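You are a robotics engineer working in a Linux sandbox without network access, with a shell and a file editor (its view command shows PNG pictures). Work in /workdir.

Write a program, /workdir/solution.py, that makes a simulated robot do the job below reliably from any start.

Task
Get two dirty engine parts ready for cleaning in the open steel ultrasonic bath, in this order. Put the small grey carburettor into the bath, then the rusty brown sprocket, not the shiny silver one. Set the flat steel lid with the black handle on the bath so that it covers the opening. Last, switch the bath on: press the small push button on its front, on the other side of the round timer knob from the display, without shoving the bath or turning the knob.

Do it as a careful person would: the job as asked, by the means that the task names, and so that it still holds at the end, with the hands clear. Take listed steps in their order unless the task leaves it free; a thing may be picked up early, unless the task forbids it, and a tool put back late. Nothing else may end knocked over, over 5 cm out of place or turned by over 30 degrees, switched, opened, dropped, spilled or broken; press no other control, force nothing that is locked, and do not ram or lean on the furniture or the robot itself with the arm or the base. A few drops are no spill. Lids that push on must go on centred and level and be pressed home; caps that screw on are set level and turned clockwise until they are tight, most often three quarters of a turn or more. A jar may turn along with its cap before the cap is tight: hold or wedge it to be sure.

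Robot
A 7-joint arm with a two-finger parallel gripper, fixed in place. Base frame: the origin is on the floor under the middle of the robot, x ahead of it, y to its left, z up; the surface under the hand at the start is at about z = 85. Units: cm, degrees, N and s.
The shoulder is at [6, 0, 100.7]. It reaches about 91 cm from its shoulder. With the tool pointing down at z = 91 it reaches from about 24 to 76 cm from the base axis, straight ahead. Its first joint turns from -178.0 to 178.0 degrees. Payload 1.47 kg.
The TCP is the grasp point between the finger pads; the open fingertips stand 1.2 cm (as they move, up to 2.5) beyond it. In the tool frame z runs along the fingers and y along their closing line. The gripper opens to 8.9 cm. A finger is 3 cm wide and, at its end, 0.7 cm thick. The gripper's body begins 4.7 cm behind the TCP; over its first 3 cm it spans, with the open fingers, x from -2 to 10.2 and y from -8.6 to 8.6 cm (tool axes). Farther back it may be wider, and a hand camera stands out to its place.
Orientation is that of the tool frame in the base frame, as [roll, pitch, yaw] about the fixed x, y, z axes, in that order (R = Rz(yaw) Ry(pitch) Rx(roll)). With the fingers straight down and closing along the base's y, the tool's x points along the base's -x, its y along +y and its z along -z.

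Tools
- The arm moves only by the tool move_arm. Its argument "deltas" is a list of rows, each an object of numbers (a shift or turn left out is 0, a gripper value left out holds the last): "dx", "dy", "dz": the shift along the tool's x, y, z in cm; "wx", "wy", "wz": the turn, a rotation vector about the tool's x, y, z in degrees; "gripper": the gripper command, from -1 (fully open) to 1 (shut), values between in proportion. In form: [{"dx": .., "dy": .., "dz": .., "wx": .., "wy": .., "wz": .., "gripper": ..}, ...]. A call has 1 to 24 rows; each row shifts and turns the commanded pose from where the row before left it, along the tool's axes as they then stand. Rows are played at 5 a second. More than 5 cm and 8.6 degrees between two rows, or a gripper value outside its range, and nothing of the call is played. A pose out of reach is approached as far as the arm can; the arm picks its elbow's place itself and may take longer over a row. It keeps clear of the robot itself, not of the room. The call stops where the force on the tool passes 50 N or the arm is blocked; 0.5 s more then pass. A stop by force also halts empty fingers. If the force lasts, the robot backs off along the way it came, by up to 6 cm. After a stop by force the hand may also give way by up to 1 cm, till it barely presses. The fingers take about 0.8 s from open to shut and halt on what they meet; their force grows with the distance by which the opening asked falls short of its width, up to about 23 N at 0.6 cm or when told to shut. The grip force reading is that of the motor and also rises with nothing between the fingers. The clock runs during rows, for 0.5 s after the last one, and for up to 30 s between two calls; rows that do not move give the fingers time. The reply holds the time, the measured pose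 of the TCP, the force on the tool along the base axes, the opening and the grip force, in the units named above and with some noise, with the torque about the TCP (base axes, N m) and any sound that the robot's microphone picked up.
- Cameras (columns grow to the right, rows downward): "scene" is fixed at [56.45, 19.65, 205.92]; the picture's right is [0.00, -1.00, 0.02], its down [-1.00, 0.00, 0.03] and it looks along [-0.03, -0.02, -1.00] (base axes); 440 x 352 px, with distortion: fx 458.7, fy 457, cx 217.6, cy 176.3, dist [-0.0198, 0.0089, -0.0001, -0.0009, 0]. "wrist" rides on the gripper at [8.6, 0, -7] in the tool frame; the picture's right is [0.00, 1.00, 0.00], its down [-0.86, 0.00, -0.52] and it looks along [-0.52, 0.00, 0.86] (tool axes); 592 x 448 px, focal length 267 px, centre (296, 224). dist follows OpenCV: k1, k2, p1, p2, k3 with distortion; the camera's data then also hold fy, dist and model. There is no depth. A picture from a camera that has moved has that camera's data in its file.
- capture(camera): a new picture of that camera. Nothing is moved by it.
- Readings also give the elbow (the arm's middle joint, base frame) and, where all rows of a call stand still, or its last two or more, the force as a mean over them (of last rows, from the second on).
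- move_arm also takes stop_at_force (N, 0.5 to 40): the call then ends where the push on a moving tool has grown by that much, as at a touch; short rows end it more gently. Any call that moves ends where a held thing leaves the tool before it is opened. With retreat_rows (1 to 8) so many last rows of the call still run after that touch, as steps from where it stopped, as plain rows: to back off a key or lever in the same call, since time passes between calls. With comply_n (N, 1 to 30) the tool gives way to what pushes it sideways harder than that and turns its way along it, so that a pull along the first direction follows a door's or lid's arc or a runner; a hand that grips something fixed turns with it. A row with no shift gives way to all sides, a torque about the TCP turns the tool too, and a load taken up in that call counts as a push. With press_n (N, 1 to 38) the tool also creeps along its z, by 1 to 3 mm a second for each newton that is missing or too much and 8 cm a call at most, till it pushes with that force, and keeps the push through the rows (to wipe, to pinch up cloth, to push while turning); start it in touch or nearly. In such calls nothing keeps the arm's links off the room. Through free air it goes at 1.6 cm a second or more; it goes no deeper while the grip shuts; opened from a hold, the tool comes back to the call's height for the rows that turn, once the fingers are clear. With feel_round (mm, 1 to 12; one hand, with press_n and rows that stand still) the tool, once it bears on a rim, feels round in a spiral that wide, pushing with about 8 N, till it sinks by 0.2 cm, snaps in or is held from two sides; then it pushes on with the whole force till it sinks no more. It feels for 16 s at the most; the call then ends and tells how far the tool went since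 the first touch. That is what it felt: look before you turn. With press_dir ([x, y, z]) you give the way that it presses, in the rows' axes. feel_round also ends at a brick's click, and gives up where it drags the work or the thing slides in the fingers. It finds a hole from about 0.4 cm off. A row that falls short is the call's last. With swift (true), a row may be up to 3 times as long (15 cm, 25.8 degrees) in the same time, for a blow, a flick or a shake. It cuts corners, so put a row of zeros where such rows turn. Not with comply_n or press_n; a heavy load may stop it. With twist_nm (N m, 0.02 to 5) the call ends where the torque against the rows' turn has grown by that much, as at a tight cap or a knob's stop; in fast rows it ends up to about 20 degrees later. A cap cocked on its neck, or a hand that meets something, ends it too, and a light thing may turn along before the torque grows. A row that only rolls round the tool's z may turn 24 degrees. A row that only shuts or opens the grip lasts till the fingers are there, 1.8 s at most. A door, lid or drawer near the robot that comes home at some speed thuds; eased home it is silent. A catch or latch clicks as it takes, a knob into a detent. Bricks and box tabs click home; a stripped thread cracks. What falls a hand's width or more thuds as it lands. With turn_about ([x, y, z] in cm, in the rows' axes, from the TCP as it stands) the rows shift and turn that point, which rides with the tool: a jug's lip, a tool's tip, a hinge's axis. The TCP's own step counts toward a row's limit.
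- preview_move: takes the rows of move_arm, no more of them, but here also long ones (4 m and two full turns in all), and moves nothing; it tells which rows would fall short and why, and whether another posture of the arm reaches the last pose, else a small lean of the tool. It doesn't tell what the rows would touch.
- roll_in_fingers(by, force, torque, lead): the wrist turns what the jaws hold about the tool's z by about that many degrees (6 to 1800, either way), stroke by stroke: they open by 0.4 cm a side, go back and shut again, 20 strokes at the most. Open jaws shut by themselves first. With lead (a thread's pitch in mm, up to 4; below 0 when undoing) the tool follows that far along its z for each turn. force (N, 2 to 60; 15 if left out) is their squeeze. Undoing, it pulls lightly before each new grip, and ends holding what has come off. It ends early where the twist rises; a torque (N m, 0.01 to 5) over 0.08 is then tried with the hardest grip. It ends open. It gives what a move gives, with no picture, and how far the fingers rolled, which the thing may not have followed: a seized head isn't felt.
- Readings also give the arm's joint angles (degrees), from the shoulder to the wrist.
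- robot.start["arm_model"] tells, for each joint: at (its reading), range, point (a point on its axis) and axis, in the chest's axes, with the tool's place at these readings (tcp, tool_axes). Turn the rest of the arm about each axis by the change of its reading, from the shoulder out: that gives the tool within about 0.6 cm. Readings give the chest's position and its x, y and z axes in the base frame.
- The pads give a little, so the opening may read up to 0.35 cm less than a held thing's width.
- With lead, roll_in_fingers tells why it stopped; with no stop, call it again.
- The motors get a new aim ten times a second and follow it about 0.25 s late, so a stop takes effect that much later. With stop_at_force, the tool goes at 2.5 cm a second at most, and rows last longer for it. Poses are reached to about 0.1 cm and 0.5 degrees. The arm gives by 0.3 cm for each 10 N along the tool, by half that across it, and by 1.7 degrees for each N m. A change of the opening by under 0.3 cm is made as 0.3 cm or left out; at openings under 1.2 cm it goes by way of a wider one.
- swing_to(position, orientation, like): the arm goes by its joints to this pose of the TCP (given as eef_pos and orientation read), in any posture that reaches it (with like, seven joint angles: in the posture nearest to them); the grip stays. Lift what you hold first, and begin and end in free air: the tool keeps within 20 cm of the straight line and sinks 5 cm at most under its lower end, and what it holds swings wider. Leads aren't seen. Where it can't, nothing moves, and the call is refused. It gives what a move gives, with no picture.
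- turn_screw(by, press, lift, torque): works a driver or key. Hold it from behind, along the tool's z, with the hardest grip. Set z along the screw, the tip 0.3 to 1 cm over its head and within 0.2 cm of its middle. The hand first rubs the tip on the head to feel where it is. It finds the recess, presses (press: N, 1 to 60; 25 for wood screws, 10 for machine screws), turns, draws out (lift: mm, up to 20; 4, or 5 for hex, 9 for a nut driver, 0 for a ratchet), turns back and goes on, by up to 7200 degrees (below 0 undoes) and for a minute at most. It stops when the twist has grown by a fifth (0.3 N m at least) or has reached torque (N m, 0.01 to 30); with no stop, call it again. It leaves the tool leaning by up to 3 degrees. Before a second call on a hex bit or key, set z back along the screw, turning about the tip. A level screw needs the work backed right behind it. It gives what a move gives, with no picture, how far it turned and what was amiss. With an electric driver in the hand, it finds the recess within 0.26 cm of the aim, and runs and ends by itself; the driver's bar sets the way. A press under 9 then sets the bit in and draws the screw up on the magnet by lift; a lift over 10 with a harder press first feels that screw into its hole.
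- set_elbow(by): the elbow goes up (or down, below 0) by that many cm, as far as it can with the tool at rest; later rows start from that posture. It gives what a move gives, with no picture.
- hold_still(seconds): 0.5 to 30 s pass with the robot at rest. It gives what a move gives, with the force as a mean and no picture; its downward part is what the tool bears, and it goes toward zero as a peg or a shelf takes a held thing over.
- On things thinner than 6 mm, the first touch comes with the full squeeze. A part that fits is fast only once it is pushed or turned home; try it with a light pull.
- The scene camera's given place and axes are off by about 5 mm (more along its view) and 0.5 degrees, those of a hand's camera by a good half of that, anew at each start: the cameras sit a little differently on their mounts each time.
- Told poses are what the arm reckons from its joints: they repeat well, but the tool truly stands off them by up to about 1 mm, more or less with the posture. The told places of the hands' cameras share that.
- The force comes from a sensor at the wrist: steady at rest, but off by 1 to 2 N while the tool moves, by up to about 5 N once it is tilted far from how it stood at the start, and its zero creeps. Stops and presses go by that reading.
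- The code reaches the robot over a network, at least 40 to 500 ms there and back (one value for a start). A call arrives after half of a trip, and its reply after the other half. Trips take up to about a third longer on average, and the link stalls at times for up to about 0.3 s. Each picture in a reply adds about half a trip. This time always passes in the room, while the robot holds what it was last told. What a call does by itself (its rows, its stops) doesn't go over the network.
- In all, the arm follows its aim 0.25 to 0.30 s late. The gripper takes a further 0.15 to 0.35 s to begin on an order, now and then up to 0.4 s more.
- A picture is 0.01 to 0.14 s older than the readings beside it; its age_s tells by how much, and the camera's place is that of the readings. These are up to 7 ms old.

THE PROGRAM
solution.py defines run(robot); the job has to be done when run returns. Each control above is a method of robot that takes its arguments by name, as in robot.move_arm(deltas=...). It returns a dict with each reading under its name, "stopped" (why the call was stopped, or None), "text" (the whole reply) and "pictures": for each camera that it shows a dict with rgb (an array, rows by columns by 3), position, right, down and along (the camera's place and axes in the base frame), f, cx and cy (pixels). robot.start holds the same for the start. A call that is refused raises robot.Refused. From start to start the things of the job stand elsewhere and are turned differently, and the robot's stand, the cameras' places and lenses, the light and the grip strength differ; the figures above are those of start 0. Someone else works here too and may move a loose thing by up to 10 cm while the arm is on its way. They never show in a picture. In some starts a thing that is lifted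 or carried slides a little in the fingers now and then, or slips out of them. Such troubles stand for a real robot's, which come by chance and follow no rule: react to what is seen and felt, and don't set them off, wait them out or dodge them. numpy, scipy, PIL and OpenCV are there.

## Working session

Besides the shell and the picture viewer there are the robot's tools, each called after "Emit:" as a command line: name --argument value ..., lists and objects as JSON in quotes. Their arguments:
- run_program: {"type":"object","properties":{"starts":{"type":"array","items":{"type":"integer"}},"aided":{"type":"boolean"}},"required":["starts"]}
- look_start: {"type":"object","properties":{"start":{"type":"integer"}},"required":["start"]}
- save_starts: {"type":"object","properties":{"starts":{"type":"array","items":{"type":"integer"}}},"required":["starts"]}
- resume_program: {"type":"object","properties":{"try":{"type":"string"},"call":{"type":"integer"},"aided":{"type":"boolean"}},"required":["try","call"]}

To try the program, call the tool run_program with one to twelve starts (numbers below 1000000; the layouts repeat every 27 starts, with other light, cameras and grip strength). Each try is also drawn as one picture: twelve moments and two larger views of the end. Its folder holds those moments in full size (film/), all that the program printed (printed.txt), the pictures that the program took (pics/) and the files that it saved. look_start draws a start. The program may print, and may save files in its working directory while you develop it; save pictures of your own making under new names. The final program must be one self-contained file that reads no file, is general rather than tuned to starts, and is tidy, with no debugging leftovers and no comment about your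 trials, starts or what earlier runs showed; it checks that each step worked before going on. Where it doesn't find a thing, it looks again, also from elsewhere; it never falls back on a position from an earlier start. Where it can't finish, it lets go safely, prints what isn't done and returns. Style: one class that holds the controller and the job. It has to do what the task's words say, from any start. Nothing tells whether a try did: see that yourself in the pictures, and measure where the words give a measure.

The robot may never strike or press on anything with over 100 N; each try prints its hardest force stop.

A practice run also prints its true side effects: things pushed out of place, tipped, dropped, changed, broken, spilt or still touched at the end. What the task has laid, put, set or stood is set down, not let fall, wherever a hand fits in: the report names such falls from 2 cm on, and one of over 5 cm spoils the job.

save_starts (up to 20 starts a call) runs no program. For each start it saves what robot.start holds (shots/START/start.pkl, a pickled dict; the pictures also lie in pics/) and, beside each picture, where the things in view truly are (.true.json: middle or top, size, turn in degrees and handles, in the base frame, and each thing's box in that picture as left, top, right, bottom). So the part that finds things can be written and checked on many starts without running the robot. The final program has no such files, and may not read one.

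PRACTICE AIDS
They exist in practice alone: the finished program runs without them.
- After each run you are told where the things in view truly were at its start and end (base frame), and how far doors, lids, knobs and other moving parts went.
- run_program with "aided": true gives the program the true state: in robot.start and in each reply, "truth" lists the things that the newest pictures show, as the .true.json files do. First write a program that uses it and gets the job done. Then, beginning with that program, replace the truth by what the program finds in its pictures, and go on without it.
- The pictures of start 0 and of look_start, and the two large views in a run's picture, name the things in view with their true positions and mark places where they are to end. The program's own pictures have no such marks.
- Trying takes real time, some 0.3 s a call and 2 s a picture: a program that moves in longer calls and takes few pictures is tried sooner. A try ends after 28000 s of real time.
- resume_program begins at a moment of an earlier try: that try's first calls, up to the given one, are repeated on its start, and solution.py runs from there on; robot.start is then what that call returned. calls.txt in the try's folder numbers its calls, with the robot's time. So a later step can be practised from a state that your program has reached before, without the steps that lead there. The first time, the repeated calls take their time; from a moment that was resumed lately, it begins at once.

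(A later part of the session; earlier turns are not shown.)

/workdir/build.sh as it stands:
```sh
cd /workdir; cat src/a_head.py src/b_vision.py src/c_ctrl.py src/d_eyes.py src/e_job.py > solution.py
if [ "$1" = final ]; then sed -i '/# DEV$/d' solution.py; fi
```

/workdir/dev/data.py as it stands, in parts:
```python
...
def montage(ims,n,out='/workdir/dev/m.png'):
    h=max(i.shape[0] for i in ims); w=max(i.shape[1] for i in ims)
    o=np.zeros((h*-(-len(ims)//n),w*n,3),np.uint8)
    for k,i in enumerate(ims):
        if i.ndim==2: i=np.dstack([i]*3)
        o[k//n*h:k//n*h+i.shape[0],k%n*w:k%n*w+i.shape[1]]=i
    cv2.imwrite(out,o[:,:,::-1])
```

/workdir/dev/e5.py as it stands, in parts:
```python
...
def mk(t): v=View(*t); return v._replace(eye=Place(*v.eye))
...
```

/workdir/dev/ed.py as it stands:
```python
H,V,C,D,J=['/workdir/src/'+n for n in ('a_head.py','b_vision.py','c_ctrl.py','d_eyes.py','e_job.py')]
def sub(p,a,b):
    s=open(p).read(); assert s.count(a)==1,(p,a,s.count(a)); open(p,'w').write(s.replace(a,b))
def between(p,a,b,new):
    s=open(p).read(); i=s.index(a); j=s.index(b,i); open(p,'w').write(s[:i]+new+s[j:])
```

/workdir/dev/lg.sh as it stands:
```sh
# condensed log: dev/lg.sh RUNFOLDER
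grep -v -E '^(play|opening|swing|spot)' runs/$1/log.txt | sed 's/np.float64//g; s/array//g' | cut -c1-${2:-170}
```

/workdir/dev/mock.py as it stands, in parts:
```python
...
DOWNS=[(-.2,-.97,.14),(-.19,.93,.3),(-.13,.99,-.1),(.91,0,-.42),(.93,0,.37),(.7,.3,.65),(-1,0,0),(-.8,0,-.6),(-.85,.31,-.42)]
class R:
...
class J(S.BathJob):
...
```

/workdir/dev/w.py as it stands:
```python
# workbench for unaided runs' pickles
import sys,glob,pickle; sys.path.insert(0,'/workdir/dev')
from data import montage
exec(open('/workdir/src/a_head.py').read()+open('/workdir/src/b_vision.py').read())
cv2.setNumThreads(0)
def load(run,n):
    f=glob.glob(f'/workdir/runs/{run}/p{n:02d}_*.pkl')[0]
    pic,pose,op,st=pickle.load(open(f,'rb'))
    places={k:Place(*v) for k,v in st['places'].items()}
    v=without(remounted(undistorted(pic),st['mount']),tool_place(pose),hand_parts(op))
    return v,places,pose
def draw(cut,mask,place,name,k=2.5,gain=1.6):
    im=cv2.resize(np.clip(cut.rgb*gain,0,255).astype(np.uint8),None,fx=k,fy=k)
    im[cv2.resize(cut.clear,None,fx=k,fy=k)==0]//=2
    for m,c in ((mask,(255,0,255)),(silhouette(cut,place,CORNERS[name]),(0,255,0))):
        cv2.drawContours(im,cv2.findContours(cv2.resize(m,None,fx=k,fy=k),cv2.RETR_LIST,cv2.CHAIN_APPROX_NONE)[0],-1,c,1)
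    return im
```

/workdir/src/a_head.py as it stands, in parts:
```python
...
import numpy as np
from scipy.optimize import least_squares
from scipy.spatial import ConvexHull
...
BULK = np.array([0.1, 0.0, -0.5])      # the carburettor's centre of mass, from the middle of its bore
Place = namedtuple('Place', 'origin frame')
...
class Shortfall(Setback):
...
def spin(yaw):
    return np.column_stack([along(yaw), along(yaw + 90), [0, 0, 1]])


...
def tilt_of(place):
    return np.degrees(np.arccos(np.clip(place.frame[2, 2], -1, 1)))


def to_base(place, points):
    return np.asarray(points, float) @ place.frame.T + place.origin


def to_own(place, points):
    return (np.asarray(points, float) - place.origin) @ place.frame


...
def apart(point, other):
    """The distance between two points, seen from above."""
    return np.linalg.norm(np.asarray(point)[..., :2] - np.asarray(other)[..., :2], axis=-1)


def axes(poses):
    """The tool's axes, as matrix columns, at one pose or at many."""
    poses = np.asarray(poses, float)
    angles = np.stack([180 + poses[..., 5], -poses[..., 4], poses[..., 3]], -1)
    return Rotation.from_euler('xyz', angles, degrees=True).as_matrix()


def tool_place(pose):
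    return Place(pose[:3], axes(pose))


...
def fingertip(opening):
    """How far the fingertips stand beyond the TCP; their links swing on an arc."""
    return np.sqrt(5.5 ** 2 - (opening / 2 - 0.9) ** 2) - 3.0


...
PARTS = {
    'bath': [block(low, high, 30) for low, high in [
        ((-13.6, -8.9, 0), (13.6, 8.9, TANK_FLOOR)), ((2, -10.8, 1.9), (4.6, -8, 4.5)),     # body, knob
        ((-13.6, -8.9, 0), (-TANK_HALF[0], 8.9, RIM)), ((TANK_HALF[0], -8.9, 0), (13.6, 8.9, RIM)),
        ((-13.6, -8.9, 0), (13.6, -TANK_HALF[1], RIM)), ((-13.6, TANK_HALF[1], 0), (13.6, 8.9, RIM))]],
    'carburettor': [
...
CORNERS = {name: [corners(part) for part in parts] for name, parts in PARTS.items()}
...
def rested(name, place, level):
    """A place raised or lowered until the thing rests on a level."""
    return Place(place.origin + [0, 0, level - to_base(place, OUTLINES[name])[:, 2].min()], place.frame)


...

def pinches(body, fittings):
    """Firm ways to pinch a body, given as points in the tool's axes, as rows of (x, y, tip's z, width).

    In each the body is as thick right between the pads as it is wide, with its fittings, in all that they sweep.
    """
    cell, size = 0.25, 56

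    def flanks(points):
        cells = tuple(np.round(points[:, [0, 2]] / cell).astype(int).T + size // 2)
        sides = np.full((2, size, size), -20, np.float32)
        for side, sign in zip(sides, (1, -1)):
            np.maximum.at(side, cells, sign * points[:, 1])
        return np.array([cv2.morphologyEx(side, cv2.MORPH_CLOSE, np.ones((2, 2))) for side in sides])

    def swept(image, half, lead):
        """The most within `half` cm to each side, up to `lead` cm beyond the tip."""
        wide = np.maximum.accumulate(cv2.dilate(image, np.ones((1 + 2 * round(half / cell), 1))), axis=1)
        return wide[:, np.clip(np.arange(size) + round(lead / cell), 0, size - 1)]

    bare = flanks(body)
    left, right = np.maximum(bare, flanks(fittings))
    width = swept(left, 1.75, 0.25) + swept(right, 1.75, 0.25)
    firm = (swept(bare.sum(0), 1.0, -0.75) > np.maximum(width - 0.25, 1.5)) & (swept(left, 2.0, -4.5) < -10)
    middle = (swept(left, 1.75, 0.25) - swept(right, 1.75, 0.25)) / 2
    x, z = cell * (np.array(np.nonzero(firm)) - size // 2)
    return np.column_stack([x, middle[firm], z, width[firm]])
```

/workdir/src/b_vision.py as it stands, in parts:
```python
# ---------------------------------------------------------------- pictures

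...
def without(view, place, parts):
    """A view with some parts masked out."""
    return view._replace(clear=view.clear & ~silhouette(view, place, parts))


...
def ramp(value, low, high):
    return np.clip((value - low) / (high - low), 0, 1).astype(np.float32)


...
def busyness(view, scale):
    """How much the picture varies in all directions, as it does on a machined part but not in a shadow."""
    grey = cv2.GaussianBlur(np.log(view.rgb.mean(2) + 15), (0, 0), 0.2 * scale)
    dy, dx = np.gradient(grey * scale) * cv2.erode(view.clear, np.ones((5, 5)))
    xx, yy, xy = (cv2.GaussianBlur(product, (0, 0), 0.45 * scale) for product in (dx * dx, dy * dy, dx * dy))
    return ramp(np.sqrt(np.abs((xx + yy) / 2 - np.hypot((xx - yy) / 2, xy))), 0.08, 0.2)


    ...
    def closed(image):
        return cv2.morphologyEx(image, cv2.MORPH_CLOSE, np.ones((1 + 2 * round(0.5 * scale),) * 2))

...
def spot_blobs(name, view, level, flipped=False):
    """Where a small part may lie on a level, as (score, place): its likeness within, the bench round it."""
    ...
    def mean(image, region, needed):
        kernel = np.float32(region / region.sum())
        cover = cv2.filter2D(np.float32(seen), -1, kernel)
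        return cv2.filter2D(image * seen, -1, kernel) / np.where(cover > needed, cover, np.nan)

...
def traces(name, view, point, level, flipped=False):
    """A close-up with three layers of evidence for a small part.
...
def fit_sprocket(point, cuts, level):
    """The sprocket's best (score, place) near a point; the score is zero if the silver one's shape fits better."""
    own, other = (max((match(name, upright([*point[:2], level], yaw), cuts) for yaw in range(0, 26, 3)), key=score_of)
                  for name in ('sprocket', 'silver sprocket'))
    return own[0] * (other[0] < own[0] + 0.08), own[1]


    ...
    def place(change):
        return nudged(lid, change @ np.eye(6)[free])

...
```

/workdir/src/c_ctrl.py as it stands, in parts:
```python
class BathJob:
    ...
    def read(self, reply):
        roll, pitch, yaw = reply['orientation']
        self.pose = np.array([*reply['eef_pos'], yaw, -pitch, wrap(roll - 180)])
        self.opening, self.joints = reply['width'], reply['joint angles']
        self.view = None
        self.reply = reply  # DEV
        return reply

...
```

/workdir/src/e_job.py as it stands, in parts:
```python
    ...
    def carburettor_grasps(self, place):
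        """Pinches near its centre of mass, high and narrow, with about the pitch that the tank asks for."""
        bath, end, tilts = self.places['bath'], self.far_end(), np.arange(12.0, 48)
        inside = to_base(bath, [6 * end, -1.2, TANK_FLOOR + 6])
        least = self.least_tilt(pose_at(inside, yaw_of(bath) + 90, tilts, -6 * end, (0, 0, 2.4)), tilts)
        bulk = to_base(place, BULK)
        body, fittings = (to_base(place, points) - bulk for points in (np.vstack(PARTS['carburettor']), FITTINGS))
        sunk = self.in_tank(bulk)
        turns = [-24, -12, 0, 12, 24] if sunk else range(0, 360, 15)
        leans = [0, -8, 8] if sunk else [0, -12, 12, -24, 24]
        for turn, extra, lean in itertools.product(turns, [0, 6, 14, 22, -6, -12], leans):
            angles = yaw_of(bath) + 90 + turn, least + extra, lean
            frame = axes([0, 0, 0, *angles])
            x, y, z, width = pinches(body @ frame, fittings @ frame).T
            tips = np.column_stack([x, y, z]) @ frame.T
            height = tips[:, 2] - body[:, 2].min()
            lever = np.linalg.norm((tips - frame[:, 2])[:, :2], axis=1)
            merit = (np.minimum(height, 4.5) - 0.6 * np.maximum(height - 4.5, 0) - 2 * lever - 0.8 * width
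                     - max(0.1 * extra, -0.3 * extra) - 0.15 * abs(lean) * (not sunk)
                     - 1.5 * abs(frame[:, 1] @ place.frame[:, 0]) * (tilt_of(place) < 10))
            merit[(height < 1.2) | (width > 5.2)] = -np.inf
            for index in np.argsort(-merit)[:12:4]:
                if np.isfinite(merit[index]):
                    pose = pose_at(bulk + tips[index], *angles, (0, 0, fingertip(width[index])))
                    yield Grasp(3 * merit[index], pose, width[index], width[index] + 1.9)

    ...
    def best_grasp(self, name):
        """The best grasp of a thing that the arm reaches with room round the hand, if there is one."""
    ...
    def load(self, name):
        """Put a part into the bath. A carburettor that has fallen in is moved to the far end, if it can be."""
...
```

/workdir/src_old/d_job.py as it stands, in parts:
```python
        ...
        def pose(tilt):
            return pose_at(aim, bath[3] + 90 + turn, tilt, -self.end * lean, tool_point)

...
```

View /workdir/dev/m.png

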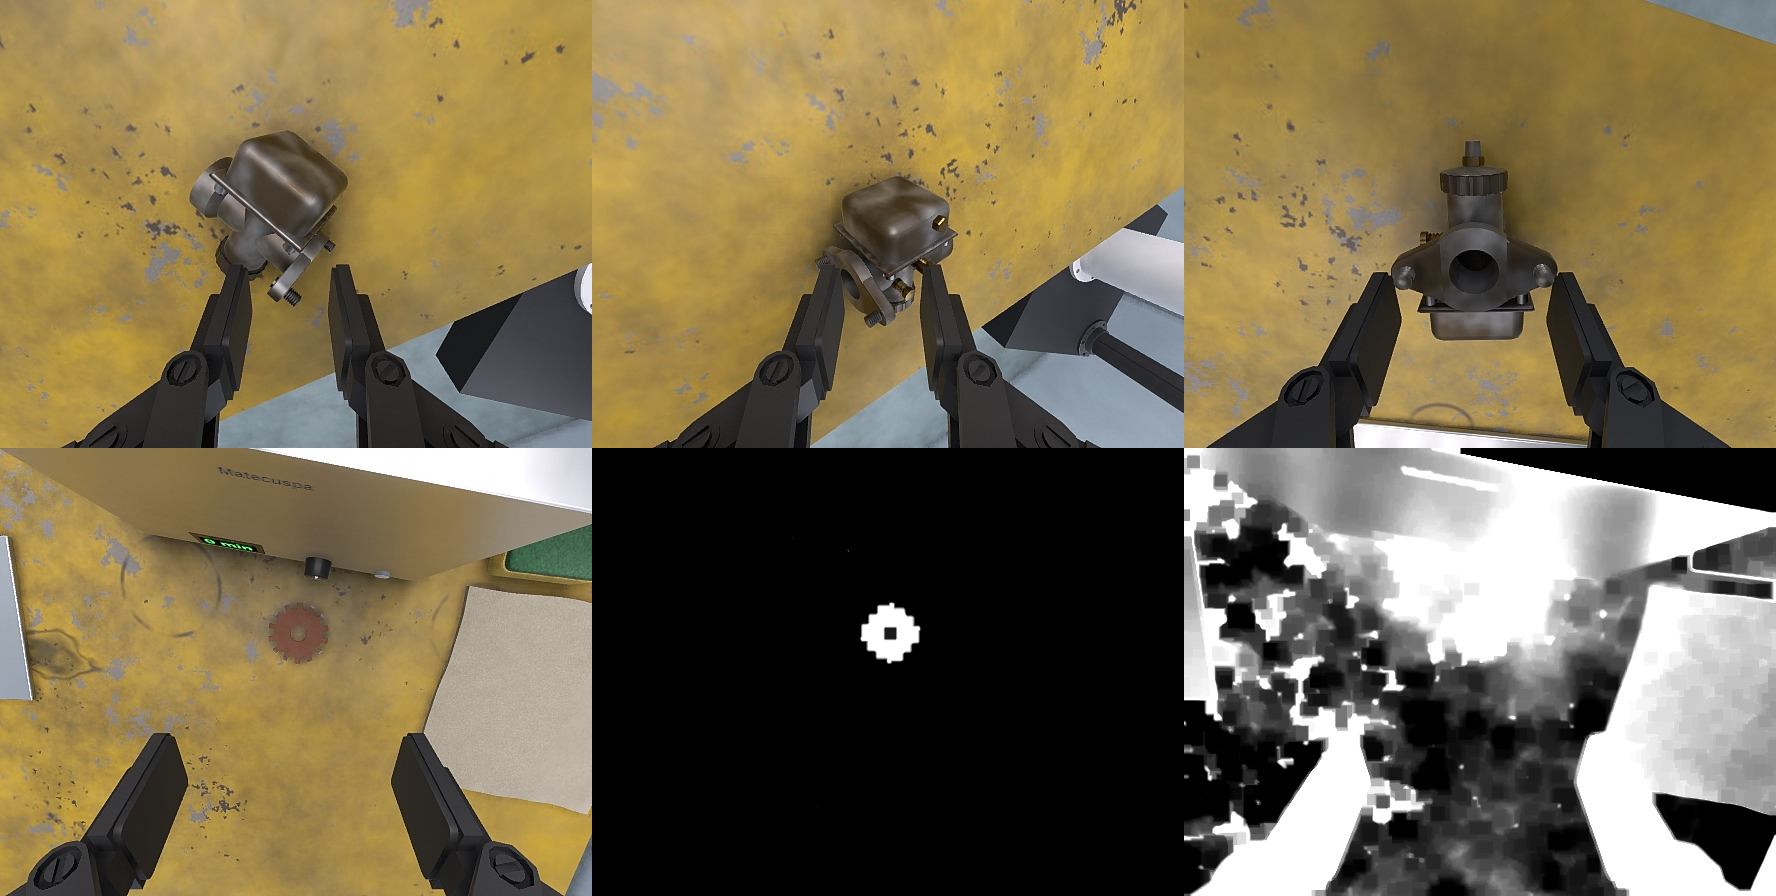

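```bash
cd /workdir/dev; python3 - <<'E'
from ed import *
between(V,"    if name == 'carburettor':\n        return closed(grey","def spot_blobs","""    if name == 'carburettor':
        return closed(grey * ramp(top / ground[0], 0.95, 0.65)) * busyness(view, scale)
    bare = closed(grey * ramp(blue / top, 0.65, 0.8) * ramp(top / ground[0], 1.25, 1.05)) * busyness(view, scale)
    return closed(np.maximum(rust * ramp(green / red, 0.35, 0.45), flipped * bare))


""")
E
cat > e10.py <<'E'
from e5 import *
ims=[]
C=[(load('032_start130',n),np.array([52.9,-34.1,85])) for n in (39,44,45,46,47)]
C=[(f'rust{i}',without(v,pl['bath'],CORNERS['bath']),c) for i,((v,pl,_),c) in enumerate(C)]+[(t[0],mk(t[2]),t[3]) for t in S4 if t[1]=='flip']+[(t[0],mk(t[2]),t[3]) for t in S4[::9] if t[1]!='flip']
for tag,v,c in C:
    f=spot_blobs('sprocket',v,85,True)
    t=max([s for s,p in f if apart(p.origin,c)<3],default=0); o=max([s for s,p in f if apart(p.origin,c)>3 and 20<apart(p.origin,[6,0])<88],default=0)
    print(tag,round(float(t),2),round(float(o),2),round(fit_sprocket(c,[traces('sprocket',v,c,85,True)],85)[0],2))
E
python3 e10.py; cd ..; grep -h -E '^(FOUND carb|grasp carb|SETBACK|down)' runs/0{23,24,25,31,32}_*/log.txt | sed 's/np.float64//g; s/array//g' | awk '/FOUND carb/{t=$NF; f=(t>30)} f{print substr($0,1,170)} /^down/{f=0}'
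```

```text
rust0 0.6 0.0 0.51
rust1 0.64 0.15 0.56
rust2 0.64 0.28 0.58
rust3 0.62 0.21 0.53
rust4 0.62 0.31 0.53
031_start130/12/look_from_find 0.96 0.0 0.69
031_start130/13/look_from_clues 0.89 0.21 0.51
031_start130/21/look_from_clues 0.9 0.24 0.6
031_start130/22/look_from_clues 0.89 0.2 0.55
031_start130/23/look_from_clues 0.85 0.29 0.57
031_start130/24/look_from_clues 0.77 0.25 0.45
031_start130/25/look_from_clues 0.96 0.33 0.67
031_start130/29/look_from_check_bath 0.91 0.22 0.65
031_start130/30/look_from_clues 0.85 0.2 0.52
023_start2/2/look_from_close_in 0.95 0.58 0.59
024_start1/7/look_from_close_in 0.98 0.71 0.52
024_start3/8/look_from_close_in 0.87 0.0 0.53
024_start7/4/confirm_take 0.96 0.61 0.66
024_start8/7/look_from_measure_part 0.99 0.66 0.68
024_start8/18/confirm_take 0.98 0.59 0.67
024_start8/28/confirm_take 0.94 0.61 0.59
025_start1/17/look_from_find 0.0 0.99 0.01
025_start7/2/look_from_find 0.93 0.67 0.57
025_start8/6/look_from_check_bath 0.95 0.2 0.66
031_start121/4/confirm_take 0.87 0.17 0.6
031_start122/22/look_from_check_bath 0.93 0.79 0.64
031_start124/3/look_from_measure_part 0.97 0.67 0.69
031_start126/3/look_from_measure_part 0.87 0.7 0.58
031_start128/22/look_from_check_bath 0.91 0.21 0.63
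FOUND carburettor [70.7  11.89 88.91] -101.42 68.47
grasp carburettor None -inf
SETBACK there is no way to grasp the carburettor
FOUND carburettor [70.67 11.59 89.05] -105.74 66.52
grasp carburettor None -inf
SETBACK there is no way to grasp the carburettor
FOUND carburettor [70.96 12.5  88.17] 89.83 112.6
grasp carburettor None -inf
SETBACK there is no way to grasp the carburettor
FOUND carburettor [70.94 12.37 88.72] -89.43 80.47
grasp carburettor None -inf
SETBACK there is no way to grasp the carburettor
FOUND carburettor [70.67 12.33 89.28] 132.19 58.97
grasp carburettor None -inf
SETBACK there is no way to grasp the carburettor
FOUND carburettor [70.62 12.58 88.17] 131.62 120.59
grasp carburettor None -inf
SETBACK there is no way to grasp the carburettor
FOUND carburettor [46.    0.46 87.54] 159.63 111.79
grasp carburettor Grasp(merit=(0.043716029598646955), pose=([ 43.96,   2.86,  91.93, 284.89,  12.  ,   0.  ]), width=(1.6992911100387573), opening=(3.5992911100387572)) 0
SETBACK the carburettor or the hand met the bath
SETBACK the carburettor slipped out of the fingers
FOUND carburettor [52.4   7.59 87.51] 39.24 107.02
grasp carburettor Grasp(merit=(-5.745371791140736), pose=([ 54.71,   9.19,  92.19, 299.87,  12.  , -24.  ]), width=(1.6766746044158936), opening=(3.5766746044158935)) -5.
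SETBACK the carburettor slipped out of the fingers
FOUND carburettor [54.93 10.68 88.59] 103.87 90.93
grasp carburettor Grasp(merit=(1.0600682844173956), pose=([ 56.99,   9.44,  91.67, 149.88,  12.  ,   0.  ]), width=(4.731879234313965), opening=(6.631879234313965)) 1.06
SETBACK the carburettor slipped out of the fingers
FOUND carburettor [67.65  0.81 88.43] 145.38 115.04
grasp carburettor Grasp(merit=(10.704190564467552), pose=([ 67.42,   0.99,  91.9 , 134.9 ,  12.  ,   0.  ]), width=(4.623525142669678), opening=(6.523525142669678)) 10.7
down [ 0.08 -0.04  0.31  0.    0.3   0.2 ]
```

```bash
cd /workdir; sh build.sh; cd dev; cat > m6.py <<'E'
from mock import *
import collections
np.set_printoptions(precision=1,suppress=True,linewidth=200)
NM=['bowl','rim','bore','bell','flange','stud','stud','tower','cap','nip']
def contacts(place,g):
    tp=tool_place(g.pose); out=[]; tip=fingertip(g.width)
    P=[to_own(tp,to_base(place,p)) for p in PARTS['carburettor']]
    for sg in (1,-1):
        pts=[(k,q) for k,p in enumerate(P) for q in p[(np.abs(p[:,0])<1.55)&(p[:,2]<tip)]]
        m=max(sg*q[1] for k,q in pts); c=[(k,q) for k,q in pts if sg*q[1]>m-.12]
        Q=np.array([q for k,q in c])[:,[0,2]]
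        out.append(('+'.join(sorted({NM[k] for k,q in c})),Q.mean(0),np.linalg.norm(Q-Q.mean(0),axis=1).max()))
    mid=to_base(tp,[(out[0][1][0]+out[1][1][0])/2,0,(out[0][1][1]+out[1][1][1])/2])
    return out,apart(mid,to_base(place,BULK))
def one(a):
    k,yaw=a; r=R(2,0); j=J(r); j.lines=[]; r.job=j; j.places={'bath':r.true['bath']}
    d=np.array(DOWNS[k],float); d/=np.linalg.norm(d)
    fr=spin(yaw)@Rot.align_vectors([[0,0,-1]],[d])[0].as_matrix()
    p=j.places['carburettor']=rested('carburettor',Place(to_base(r.true['bath'],[0,-26,0]),fr),85)
    g=j.best_grasp('carburettor')
    if not g: return f'{k} {yaw} none'
    c,lev=contacts(p,g)
    return f'{k} t{tilt_of(p):.0f} y{yaw} m{g.merit:.1f} w{g.width:.1f} p{g.pose[4]:.0f} l{g.pose[5]:.0f} h{g.pose[2]-fingertip(g.width)-85:.1f} lever{lev:.1f} {c[0][0]}/{c[1][0]} r{c[0][2]:.1f},{c[1][2]:.1f} off{np.linalg.norm(c[0][1]-c[1][1]):.1f}'
if __name__=='__main__':
  from multiprocessing import Pool
  with Pool(2) as p:
    for l in p.imap(one,[(k,y) for k in range(len(DOWNS)) for y in (0,97,200)]): print(l)
E
OPENBLAS_NUM_THREADS=1 python3 m6.py
```

```text
0 t98 y0 m5.2 w1.5 p12 l0 h4.5 lever2.5 flange+stud/flange r1.4,0.5 off0.0
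0 t98 y97 m5.6 w1.7 p12 l0 h4.5 lever2.1 flange/flange r0.0,1.0 off1.2
0 t98 y200 m-1.0 w1.6 p18 l12 h4.9 lever2.5 flange+stud/flange r1.0,0.4 off0.1
1 t108 y0 m-4.9 w4.3 p34 l0 h4.5 lever2.1 bowl+rim/bowl r1.8,0.7 off0.3
1 t108 y97 m-8.0 w4.1 p26 l-12 h4.8 lever2.2 bowl/bowl r0.8,0.8 off0.1
1 t108 y200 m-4.6 w4.4 p12 l0 h4.1 lever2.3 bowl/bowl r0.4,1.1 off0.8
2 t84 y0 m-8.6 w1.5 p12 l24 h4.7 lever2.5 stud/flange r0.3,0.4 off0.1
2 t84 y97 m-11.0 w1.7 p18 l24 h4.8 lever2.5 flange+stud/flange r1.0,0.3 off0.2
2 t84 y200 m-12.4 w4.2 p12 l0 h2.9 lever2.6 bowl/bowl r1.0,0.9 off0.4
3 t65 y0 m12.7 w3.6 p12 l0 h4.9 lever0.8 bell/bell r0.7,0.7 off0.0
3 t65 y97 m12.3 w3.6 p12 l0 h4.9 lever0.8 bell/bell r0.8,0.8 off0.0
3 t65 y200 m12.4 w3.6 p12 l0 h4.9 lever0.8 bell/bell r0.8,0.8 off0.1
4 t112 y0 m11.0 w4.5 p12 l0 h4.8 lever0.3 rim/rim r0.8,0.8 off0.0
4 t112 y97 m10.7 w4.6 p12 l0 h4.8 lever0.4 rim/bowl+rim r0.6,1.4 off0.2
4 t112 y200 m10.9 w4.6 p12 l0 h4.5 lever0.3 rim/rim r0.9,1.0 off0.4
5 t130 y0 m3.5 w5.0 p12 l0 h5.6 lever0.8 bell+rim/bowl r1.4,0.9 off0.5
5 t130 y97 m1.6 w4.8 p12 l12 h4.8 lever0.5 bowl+rim/rim r1.6,0.9 off0.4
5 t130 y200 m4.1 w4.9 p12 l0 h5.3 lever0.9 rim/bowl r1.0,1.2 off0.6
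6 t90 y0 m-0.2 w4.5 p12 l0 h4.5 lever1.0 rim/rim r0.5,0.5 off0.0
6 t90 y97 m-1.1 w4.9 p12 l0 h5.0 lever0.6 flange/rim r0.4,0.5 off0.8
6 t90 y200 m-0.1 w4.5 p12 l0 h4.5 lever1.6 bowl+rim/rim r1.6,0.5 off0.9
7 t53 y0 m3.1 w2.8 p12 l0 h5.3 lever2.8 cap/cap r0.5,0.5 off0.0
7 t53 y97 m3.2 w3.0 p12 l0 h5.1 lever1.5 cap/bore+flange r0.6,0.6 off2.5
7 t53 y200 m3.4 w2.9 p12 l0 h5.1 lever2.2 cap/bore+cap+flange r0.6,1.6 off1.1
8 t65 y0 m-1.9 w2.9 p12 l0 h4.5 lever3.2 cap/cap r0.6,0.6 off0.2
8 t65 y97 m1.7 w4.7 p18 l0 h5.9 lever0.3 flange/flange r0.4,0.4 off0.7
8 t65 y200 m-1.2 w4.6 p26 l0 h6.2 lever0.2 flange/flange r0.3,0.4 off0.6
```

```bash
cd /workdir/dev; python3 - <<'E'
from ed import *
between(H,"def pinches(body","# ---------------------------------------------------------------- pictures" if False else "    def flanks(points):",'''def pinches(body, fittings):
    """Firm ways to pinch a body that is given as points in the tool's axes.

    In each the body is as thick right between the pads as it is wide, with its fittings, in all that they sweep.
    Gives the middles of the fingertips, the middles of the contacts, the widths and the contacts' spreads.
    """
    cell, size = 0.25, 56
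    x, z = cell * (np.mgrid[:size, :size] - size // 2)

''')
s=open(H).read(); i=s.index("    bare = flanks(body)"); tail=s[s.index("np.column_stack([x, middle[firm]",i):]; tail=tail[tail.index('\n')+1:]
open(H,'w').write(s[:i]+'''    def contact(side):
        """The middle of where a pad bears on a flank, and the spread round that middle."""
        moments = np.exp(side.astype(float) / 0.1) * np.array([np.ones_like(x), x, z, x * x + z * z])
        total, *sums = np.cumsum(correlate1d(moments, np.ones(11), axis=1), axis=2)[:, firm]
        mean_x, mean_z, square = sums / total
        return mean_x, mean_z, np.sqrt(np.abs(square - mean_x ** 2 - mean_z ** 2))

    bare = flanks(body)
    left, right = np.maximum(bare, flanks(fittings))
    width = swept(left, 1.75, 0.25) + swept(right, 1.75, 0.25)
    firm = (swept(bare.sum(0), 1.0, -0.75) > np.maximum(width - 0.25, 2.2)) & (swept(left, 2.0, -4.5) < -10)
    y = (swept(left, 1.75, 0.25) - swept(right, 1.75, 0.25))[firm] / 2
    hold_x, hold_z, spread = np.mean([contact(side) for side in bare], axis=0)
    return np.column_stack([x[firm], y, z[firm]]), np.column_stack([hold_x, y, hold_z]), width[firm], spread
'''+tail)
sub(H,"from scipy.optimize","from scipy.ndimage import correlate1d\nfrom scipy.optimize")
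between(J,"            x, y, z, width = pinches(","            merit[(height","""            tips, holds, width, spread = pinches(body @ frame, fittings @ frame)
            tips, lever = tips @ frame.T, apart(holds @ frame.T, [0, 0])
            height = tips[:, 2] - body[:, 2].min()
            awkward = (max(0.1 * extra, -0.3 * extra) + 0.15 * abs(lean) * (not sunk)
                       + 1.5 * abs(frame[:, 1] @ place.frame[:, 0]) * (tilt_of(place) < 10))
            merit = (np.minimum(height, 4.5) - 0.6 * np.maximum(height - 4.5, 0) - 0.8 * width - awkward
                     - (1 + lever) / (0.2 + spread) - 0.5 * lever)
""")
sub(J,"merit[(height < 1.2)","merit[(height < 2.0)")
E
cd ..; sh build.sh; cd dev; sed -i 's/^DOWNS=\[/DOWNS=[/' mock.py; sed -i 's/^NM=/DOWNS=DOWNS+[(0,0,-1.)]\nNM=/' m6.py; OPENBLAS_NUM_THREADS=1 python3 m6.py
```

```text
0 t98 y0 m-10.0 w4.3 p12 l0 h3.4 lever2.5 bowl/bowl r0.8,0.9 off0.4
0 t98 y97 m-12.6 w4.2 p12 l12 h3.3 lever2.3 bowl/bowl r1.0,0.8 off0.6
0 t98 y200 m-11.8 w4.1 p12 l12 h3.8 lever2.3 bowl/bowl r0.9,0.9 off0.1
1 t108 y0 m-5.7 w4.3 p18 l0 h4.1 lever2.4 bowl/bowl r0.9,0.8 off0.5
1 t108 y97 m-8.2 w4.2 p12 l-12 h4.2 lever2.0 bowl/bowl r0.8,0.8 off0.6
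1 t108 y200 m-4.8 w4.4 p12 l0 h4.1 lever2.3 bowl/bowl r0.4,1.1 off0.8
2 t84 y0 m-16.3 w4.3 p12 l0 h2.8 lever2.8 bowl/bowl r0.6,0.5 off0.5
2 t84 y97 m-10.9 w4.3 p12 l0 h3.4 lever2.8 bowl/bowl r0.7,0.9 off0.1
2 t84 y200 m-11.4 w4.2 p12 l0 h2.9 lever2.6 bowl/bowl r1.0,0.9 off0.4
3 t65 y0 m8.1 w3.6 p12 l0 h4.9 lever0.5 bell/bell r0.7,0.7 off0.0
3 t65 y97 m8.1 w3.6 p12 l0 h4.9 lever0.2 bell/bell+cap r0.6,2.2 off1.0
3 t65 y200 m8.2 w3.6 p12 l0 h4.9 lever0.3 bell/bell r0.5,0.6 off0.2
4 t112 y0 m7.2 w4.6 p12 l0 h4.4 lever0.3 rim/rim r1.0,1.0 off0.0
4 t112 y97 m7.0 w4.6 p12 l0 h4.9 lever0.2 rim/rim r0.8,0.8 off0.6
4 t112 y200 m7.5 w4.6 p12 l0 h4.4 lever0.3 rim/rim r1.0,0.9 off0.4
5 t130 y0 m-0.9 w5.0 p12 l0 h5.5 lever0.8 rim/bowl r0.6,0.9 off0.4
5 t130 y97 m-0.5 w4.8 p12 l12 h4.9 lever0.5 bowl+rim/rim r1.6,0.9 off0.5
5 t130 y200 m1.2 w4.9 p12 l0 h5.3 lever0.9 rim/bowl r1.0,1.2 off0.6
6 t90 y0 m3.4 w4.5 p12 l0 h4.5 lever1.0 rim/rim r0.5,0.5 off0.0
6 t90 y97 m-0.2 w4.9 p12 l0 h5.0 lever0.6 flange/rim r0.4,0.5 off0.8
6 t90 y200 m1.8 w4.5 p12 l0 h4.3 lever1.6 bowl+rim/rim r1.6,0.6 off0.9
7 t53 y0 m-1.9 w3.0 p12 l0 h4.3 lever2.2 cap/tower r0.5,0.3 off1.4
7 t53 y97 m-1.3 w2.9 p12 l0 h4.4 lever2.6 cap/cap+tower r0.6,1.5 off0.3
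7 t53 y200 m-1.5 w2.8 p12 l0 h4.1 lever2.7 cap/cap+tower r0.6,1.7 off0.2
8 t65 y0 m-4.1 w2.9 p12 l0 h4.0 lever2.9 bore+cap+tower/cap r1.6,0.6 off0.4
8 t65 y97 m0.4 w4.7 p18 l0 h5.9 lever0.3 flange/flange r0.4,0.4 off0.7
8 t65 y200 m-2.0 w4.6 p26 l0 h5.7 lever0.2 flange/flange r0.3,0.4 off0.6
9 t0 y0 m10.8 w2.8 p12 l0 h4.8 lever0.1 cap/cap r0.6,0.6 off0.0
9 t0 y97 m9.7 w2.8 p12 l0 h4.9 lever0.1 cap/cap r0.6,0.6 off0.2
9 t0 y200 m10.0 w2.9 p12 l0 h4.8 lever0.1 cap/cap r0.6,0.6 off0.2
```

```bash
cd /workdir; cat dev/resume.sh; grep -n -i -E 'left the tool' runs/032_start130/calls.txt | cut -c1-200; sed -n 1,40p runs/032_start130/calls.txt | cut -c1-120
```

```text
# dev/resume.sh STATE_PKL LOOKOUT_PKL 'python body using job'   -> solution.py with a resume harness
cd /workdir; sh build.sh
cat >> solution.py <<EOF


def run(robot):
    import pickle
    first = pickle.load(open('/workdir/shots/0/start.pkl', 'rb'))
    for key in ('chest position', 'arm_model'):
        robot.start.setdefault(key, first[key])
    job = BathJob(robot)
    state = pickle.load(open('/workdir/runs/$1', 'rb'))[3]
    job.mount, job.places = state['mount'], {k: Place(*v) for k, v in state['places'].items()}
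    pic, pose, opening, _ = pickle.load(open('/workdir/runs/$2', 'rb'))
    job.lookout = pose, without(remounted(undistorted(pic), job.mount), tool_place(pose), hand_parts(opening))
    $3
EOF
1 10.7 s swing_to
2 13.9 s move_arm
3 14.2 s capture
4 19.6 s move_arm
5 20.1 s capture
6 29.8 s move_arm
7 30.1 s capture
8 35.2 s move_arm
9 38.4 s move_arm
10 38.7 s capture
11 42.4 s move_arm
12 42.8 s capture
13 44.7 s move_arm
14 47.1 s move_arm
15 51.8 s move_arm
16 54.8 s move_arm
17 56.7 s move_arm
18 57.0 s capture
19 60.5 s move_arm
20 60.8 s capture
21 63.6 s move_arm
22 63.9 s capture
23 73.4 s move_arm
24 73.7 s capture
25 89.1 s move_arm
26 89.3 s capture
27 110.8 s move_arm
28 112.8 s move_arm
29 113.0 s capture
30 116.8 s move_arm
31 117.0 s capture
32 119.0 s move_arm
33 121.4 s move_arm
34 129.4 s move_arm
35 131.2 s move_arm
36 133.3 s move_arm
37 138.5 s move_arm
38 142.5 s move_arm
39 144.6 s move_arm
40 144.8 s capture
```

```bash
cd /workdir; awk '$2>208 && $2<218 || $2>296 && $2<303' runs/032_start130/calls.txt; sh dev/resume.sh 032_start130/p06_look_from_check_bath.pkl 032_start130/p06_look_from_check_bath.pkl "job.places.pop('carburettor',None); job.slipped.add('carburettor')
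    def step():
        job.find('carburettor'); job.take('carburettor'); job.look(); job.set_in_tank(); job.find_in_tank('carburettor')
    job.attempt(step, tries=3)"
```

```text
56 208.3 s move_arm
57 212.5 s move_arm
58 214.7 s move_arm
59 215.0 s capture
76 297.4 s move_arm
77 299.0 s swing_to
78 300.6 s move_arm
79 300.9 s capture
```

Emit:
resume_program --try "032_start130" --call 17

```text
start 130: the program ran to its end; ended at 158 s after 26 calls; force stops 0; side effects: none; picture: runs/033_start130/film.png
truly, at the start (base frame, cm): carburettor middle [41.0, -8.0, 89.3], turned 175.0 degrees; ultrasonic bath middle [65.9, -43.3, 94.0], turned -135.0 degrees; worn drive sprocket middle [52.9, -34.5, 85.3], turned 103.0 degrees; bath lid middle [78.5, -1.0, 86.6], turned 52.0 degrees; ultrasonic bath power button middle [52.8, -43.6, 87.6], slid to -0.0 (shut 0.0, open 0.2)
truly, at the end (base frame, cm): ultrasonic bath middle [65.9, -43.3, 94.0], turned -135.0 degrees; worn drive sprocket middle [52.9, -34.5, 85.3], turned 103.0 degrees; bath lid middle [78.5, -1.0, 86.6], turned 52.0 degrees; ultrasonic bath timer knob middle [56.7, -38.8, 88.2], turned to 0.0 degrees (shut 0.0, open 270.0); ultrasonic bath plug middle [92.5, -40.2, 99.0], turned -135.0 degrees; sponge middle [45.9, -58.6, 86.6]; ultrasonic bath cord middle [86.6, -37.3, 88.9]; nut middle [52.7, -65.4, 85.8], turned -135.0 degrees; parts bin middle [50.9, -70.0, 91.2], turned -45.0 degrees; nut middle [56.6, -67.9, 85.8], turned -20.0 degrees; nut middle [53.4, -69.7, 85.8], turned -112.0 degrees; nut middle [49.5, -69.3, 85.8], turned -89.0 degrees; microfibre cloth middle [31.0, -50.8, 85.3], its own corners [[31.2, -34.4, 85.3], [15.0, -49.8, 85.3], [30.6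, -66.3, 85.5], [46.7, -50.9, 85.4]], 100% lying open
truly, parts that move: ultrasonic bath power button slides from 0 (shut) to 2 (open) mm: -0 at the start, -0 to -0 on the way, -0 at the end; ultrasonic bath timer knob turns from 0 (shut) to 270 (open) degrees: 0 at the start, 0 to 0 on the way, 0 at the end
```

Emit:
resume_program --try "032_start130" --call 39

```text
start 130: the program ran to its end; ended at 243 s after 29 calls; force stops 0; side effects: none; picture: runs/034_start130/film.png
truly, at the start (base frame, cm): carburettor middle [41.0, -8.0, 89.3], turned 175.0 degrees; ultrasonic bath middle [65.9, -43.3, 94.0], turned -135.0 degrees; worn drive sprocket middle [52.9, -34.5, 85.3], turned 103.0 degrees; bath lid middle [78.5, -1.0, 86.6], turned 52.0 degrees; ultrasonic bath power button middle [52.8, -43.6, 87.6], slid to -0.0 (shut 0.0, open 0.2)
truly, at the end (base frame, cm): ultrasonic bath middle [65.9, -43.3, 94.0], turned -135.0 degrees; worn drive sprocket middle [52.9, -34.5, 85.3], turned 103.0 degrees; bath lid middle [78.5, -1.0, 86.6], turned 52.0 degrees; ultrasonic bath timer knob middle [56.7, -38.8, 88.2], turned to 0.0 degrees (shut 0.0, open 270.0); ultrasonic bath plug middle [92.5, -40.2, 99.0], turned -135.0 degrees; sponge middle [45.9, -58.6, 86.6]; ultrasonic bath cord middle [86.6, -37.3, 88.9]; nut middle [52.7, -65.4, 85.8], turned -135.0 degrees; parts bin middle [50.9, -70.0, 91.2], turned -45.0 degrees; nut middle [56.6, -67.9, 85.8], turned -20.0 degrees; nut middle [53.4, -69.7, 85.8], turned -112.0 degrees; nut middle [49.5, -69.3, 85.8], turned -89.0 degrees; microfibre cloth middle [31.0, -50.8, 85.3], its own corners [[31.2, -34.4, 85.3], [15.0, -49.8, 85.3], [30.6, -66.3, 85.5], [46.7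, -50.9, 85.4]], 100% lying open
truly, parts that move: ultrasonic bath power button slides from 0 (shut) to 2 (open) mm: -0 at the start, -0 to -0 on the way, -0 at the end; ultrasonic bath timer knob turns from 0 (shut) to 270 (open) degrees: 0 at the start, 0 to 0 on the way, 0 at the end
```

Emit:
resume_program --try "032_start130" --call 58

```text
start 130: the program ran to its end; ended at 366 s after 50 calls; force stops 0; side effects: none; picture: runs/035_start130/film.png
truly, at the start (base frame, cm): carburettor middle [41.0, -8.0, 89.3], turned 175.0 degrees; ultrasonic bath middle [65.9, -43.3, 94.0], turned -135.0 degrees; worn drive sprocket middle [52.9, -34.5, 85.3], turned 103.0 degrees; bath lid middle [78.5, -1.0, 86.6], turned 52.0 degrees; ultrasonic bath power button middle [52.8, -43.6, 87.6], slid to -0.0 (shut 0.0, open 0.2)
truly, at the end (base frame, cm): carburettor middle [78.9, -32.2, 87.3], turned -85.0 degrees; ultrasonic bath middle [65.9, -43.3, 94.0], turned -135.0 degrees; worn drive sprocket middle [52.9, -34.5, 85.3], turned 103.0 degrees; bath lid middle [78.5, -1.0, 86.6], turned 52.0 degrees; ultrasonic bath plug middle [92.5, -40.2, 99.0], turned -135.0 degrees; ultrasonic bath cord middle [86.6, -37.3, 88.9]; ultrasonic bath timer knob middle [56.7, -38.8, 88.2], turned to 0.0 degrees (shut 0.0, open 270.0); 10 mm socket middle [88.4, -22.6, 86.3], turned 35.0 degrees; 17 mm socket middle [85.3, -16.8, 86.3], turned 154.0 degrees; 14 mm socket middle [92.6, -19.8, 86.3], turned 103.0 degrees; 12 mm socket middle [88.9, -11.8, 86.3], turned 69.0 degrees; new drive sprocket middle [96.2, -26.9, 85.3], turned -135.0 degrees; hardened old O-ring middle [94.8, -14.1, 85.2], turned -135.0 degrees; hardened old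 O-ring middle [94.8, -9.9, 85.2], turned -135.0 degrees
truly, parts that move: ultrasonic bath power button slides from 0 (shut) to 2 (open) mm: -0 at the start, -0 to -0 on the way, -0 at the end; ultrasonic bath timer knob turns from 0 (shut) to 270 (open) degrees: 0 at the start, 0 to 0 on the way, 0 at the end
302.4 the carburettor did not get down into the tank
356.5 the carburettor slipped out of the fingers
365.0 there is no way to grasp the carburettor
```

```bash
cd /workdir; for r in 033 034 035; do sh dev/lg.sh ${r}_start130 200 | grep -v '^pic\|^confirm'; grep '^opening' runs/${r}_start130/log.txt | cut -c1-40 | tr '\n' ';'; echo; done; cd dev; python3 - <<'E'
from e5 import *
ims=[]
for r in ('033','034','035'):
    F=sorted(glob.glob(f'/workdir/runs/{r}_start130/p*.pkl'))[-3:]
    ims+=[pickle.load(open(f,'rb'))[0]['rgb'][40:400,100:500] for f in F]
montage(ims,3)
E
```

```text
part carburettor 0.68 [45.97  0.35 87.55] 111.72
part carburettor 0.69 [46.03  0.52 87.59] 108.99
part carburettor 0.72 [46.    0.45 87.54] 111.8
FOUND carburettor [46.    0.45 87.54] 159.2 111.8
grasp carburettor Grasp(merit=(-7.65445366775003), pose=([45.6 , -2.91, 91.73, 59.91, 12.  , 12.  ]), width=np.float32(4.231257), opening=np.float32(6.131257)) -7.65
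berth [ 67.48 -38.42  98.45 -45.09  12.     7.  ] [-4.59 -2.31 13.45] (([-9.24, -3.83,  6.5 ]), ([-1.67,  5.18, 12.29])) [0.4  0.58 1.18 1.28 1.24 1.34 1.31 1.58 2.27] [1.97 1.64 1.51 1.35 2.45 1.84 1
down [ 0.02 -0.06  0.57 -0.21  0.1   0.  ]
tank carburettor [(0.49, [69.0, -39.5, 94.8])]
IN TANK carburettor 0.91 [ 70.01 -40.08  93.97] [-5.23  0.65  8.97] 109.91
opening 6.13 6.08 0.1 [0.1, 0.1, 0.2] [ ;opening 2.83 4.61 22.6 [-0.4, -0.9, 0.8];opening 5.61 5.57 0.0 [-0.1, 0.5, 0.5] [;opening 8.9 8.9 0.2 [-0.5, 0.5, 0.4] [ 5;
part carburettor 0.7 [42.43 -7.74 88.96] 63.13
part carburettor 0.77 [42.52 -7.62 88.96] 61.48
part carburettor 0.72 [42.53 -7.83 88.95] 59.89
FOUND carburettor [42.53 -7.83 88.95] -174.77 59.89
grasp carburettor Grasp(merit=(-6.031670304336249), pose=([44.95, -7.81, 91.94, -0.09, 12.  ,  0.  ]), width=np.float32(2.8011565), opening=np.float32(4.7011566)) -6.03
berth [ 71.03 -40.49  98.46 -45.09  16.5   14.  ] [-5.65  1.66 13.46] (([-9.13, -5.08,  6.5 ]), ([-2.59,  3.54, 13.95])) [0.5  0.92 1.09 1.45 1.5  1.5  1.72 1.98 2.84] [0.5  0.21 1.08 1.54 2.61 2.08 2
down [-0.17 -0.19  2.23  0.49  0.9  -0.4 ]
tank carburettor [(0.46, [70.5, -40.0, 94.8])]
IN TANK carburettor 0.65 [ 70.52 -38.96  94.85] [-6.4   0.23  9.85] 0.0
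opening 4.7 4.74 0.0 [-0.1, 0.3, 0.2] [ ;opening 1.4 2.59 23.3 [0.1, -0.1, 0.2] [;opening 3.59 3.58 0.1 [-0.2, 0.2, 0.3] [;opening 8.9 8.83 0.1 [-0.4, 0.5, 0.4] [ ;
part carburettor 0.71 [42.43 -7.74 88.96] 65.53
part carburettor 0.75 [42.58 -7.66 88.94] 58.71
part carburettor 0.72 [42.53 -7.7  88.95] 60.89
FOUND carburettor [42.53 -7.7  88.95] -170.86 60.89
grasp carburettor Grasp(merit=(-6.379598181551533), pose=([44.95, -7.67, 91.95, -0.09, 12.  ,  0.  ]), width=np.float32(2.806604), opening=np.float32(4.706604)) -6.38
berth [ 71.03 -40.48  98.52 -45.09  16.5   14.  ] [-5.65  1.66 13.52] (([-9.15, -5.1 ,  6.5 ]), ([-2.48,  3.61, 14.02])) [0.5  0.9  1.07 1.45 1.47 1.69 1.69 2.01] [0.49 0.2  1.07 1.52 2.59 3.24 2.69 2
down [-0.28 -0.29  2.33  0.39  1.2  -0.1 ]
SETBACK the carburettor did not get down into the tank
part carburettor 0.64 [41.53 -8.14 88.85] 0.0
part carburettor 0.71 [41.67 -8.15 88.85] 0.0
FOUND carburettor [41.67 -8.15 88.85] -175.0 0.0
grasp carburettor Grasp(merit=(7.704488132384764), pose=([41.44, -8.21, 92.64, 14.91, 12.  ,  0.  ]), width=np.float32(2.793478), opening=np.float32(4.693478)) 7.7
berth [ 68.12 -39.07  99.21 -33.09  12.     0.  ] [-4.58 -1.4  14.21] (([-7.56, -4.74,  6.5 ]), ([-1.56,  2.52, 15.09])) [0.47 1.28 1.49 2.04 2.24 2.24 2.08 2.6 ] [0.35 0.24 1.19 1.7  2.44 1.84 2.52 1
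SETBACK the carburettor slipped out of the fingers
part carburettor 0.77 [ 78.85 -32.22  88.43] 108.43
FOUND carburettor [ 78.85 -32.22  88.43] -95.41 108.43
grasp carburettor None -inf
SETBACK there is no way to grasp the carburettor
opening 4.71 4.74 0.0 [-0.1, 0.5, 0.1] [;opening 1.41 2.59 22.9 [0.3, -0.4, 0.2] ;opening 3.59 3.55 0.0 [0.0, 0.2, 0.1] [4;opening 8.9 8.83 0.0 [0.0, 0.3, 0.1] [ 3;opening 4.69 4.64 0.1 [0.0, 0.3, 0.2] [ ;opening 1.39 2.56 22.4 [-0.8, 0.6, 0.7] ;opening 8.9 8.9 0.0 [-0.4, 0.4, 0.1] [ 4;
```

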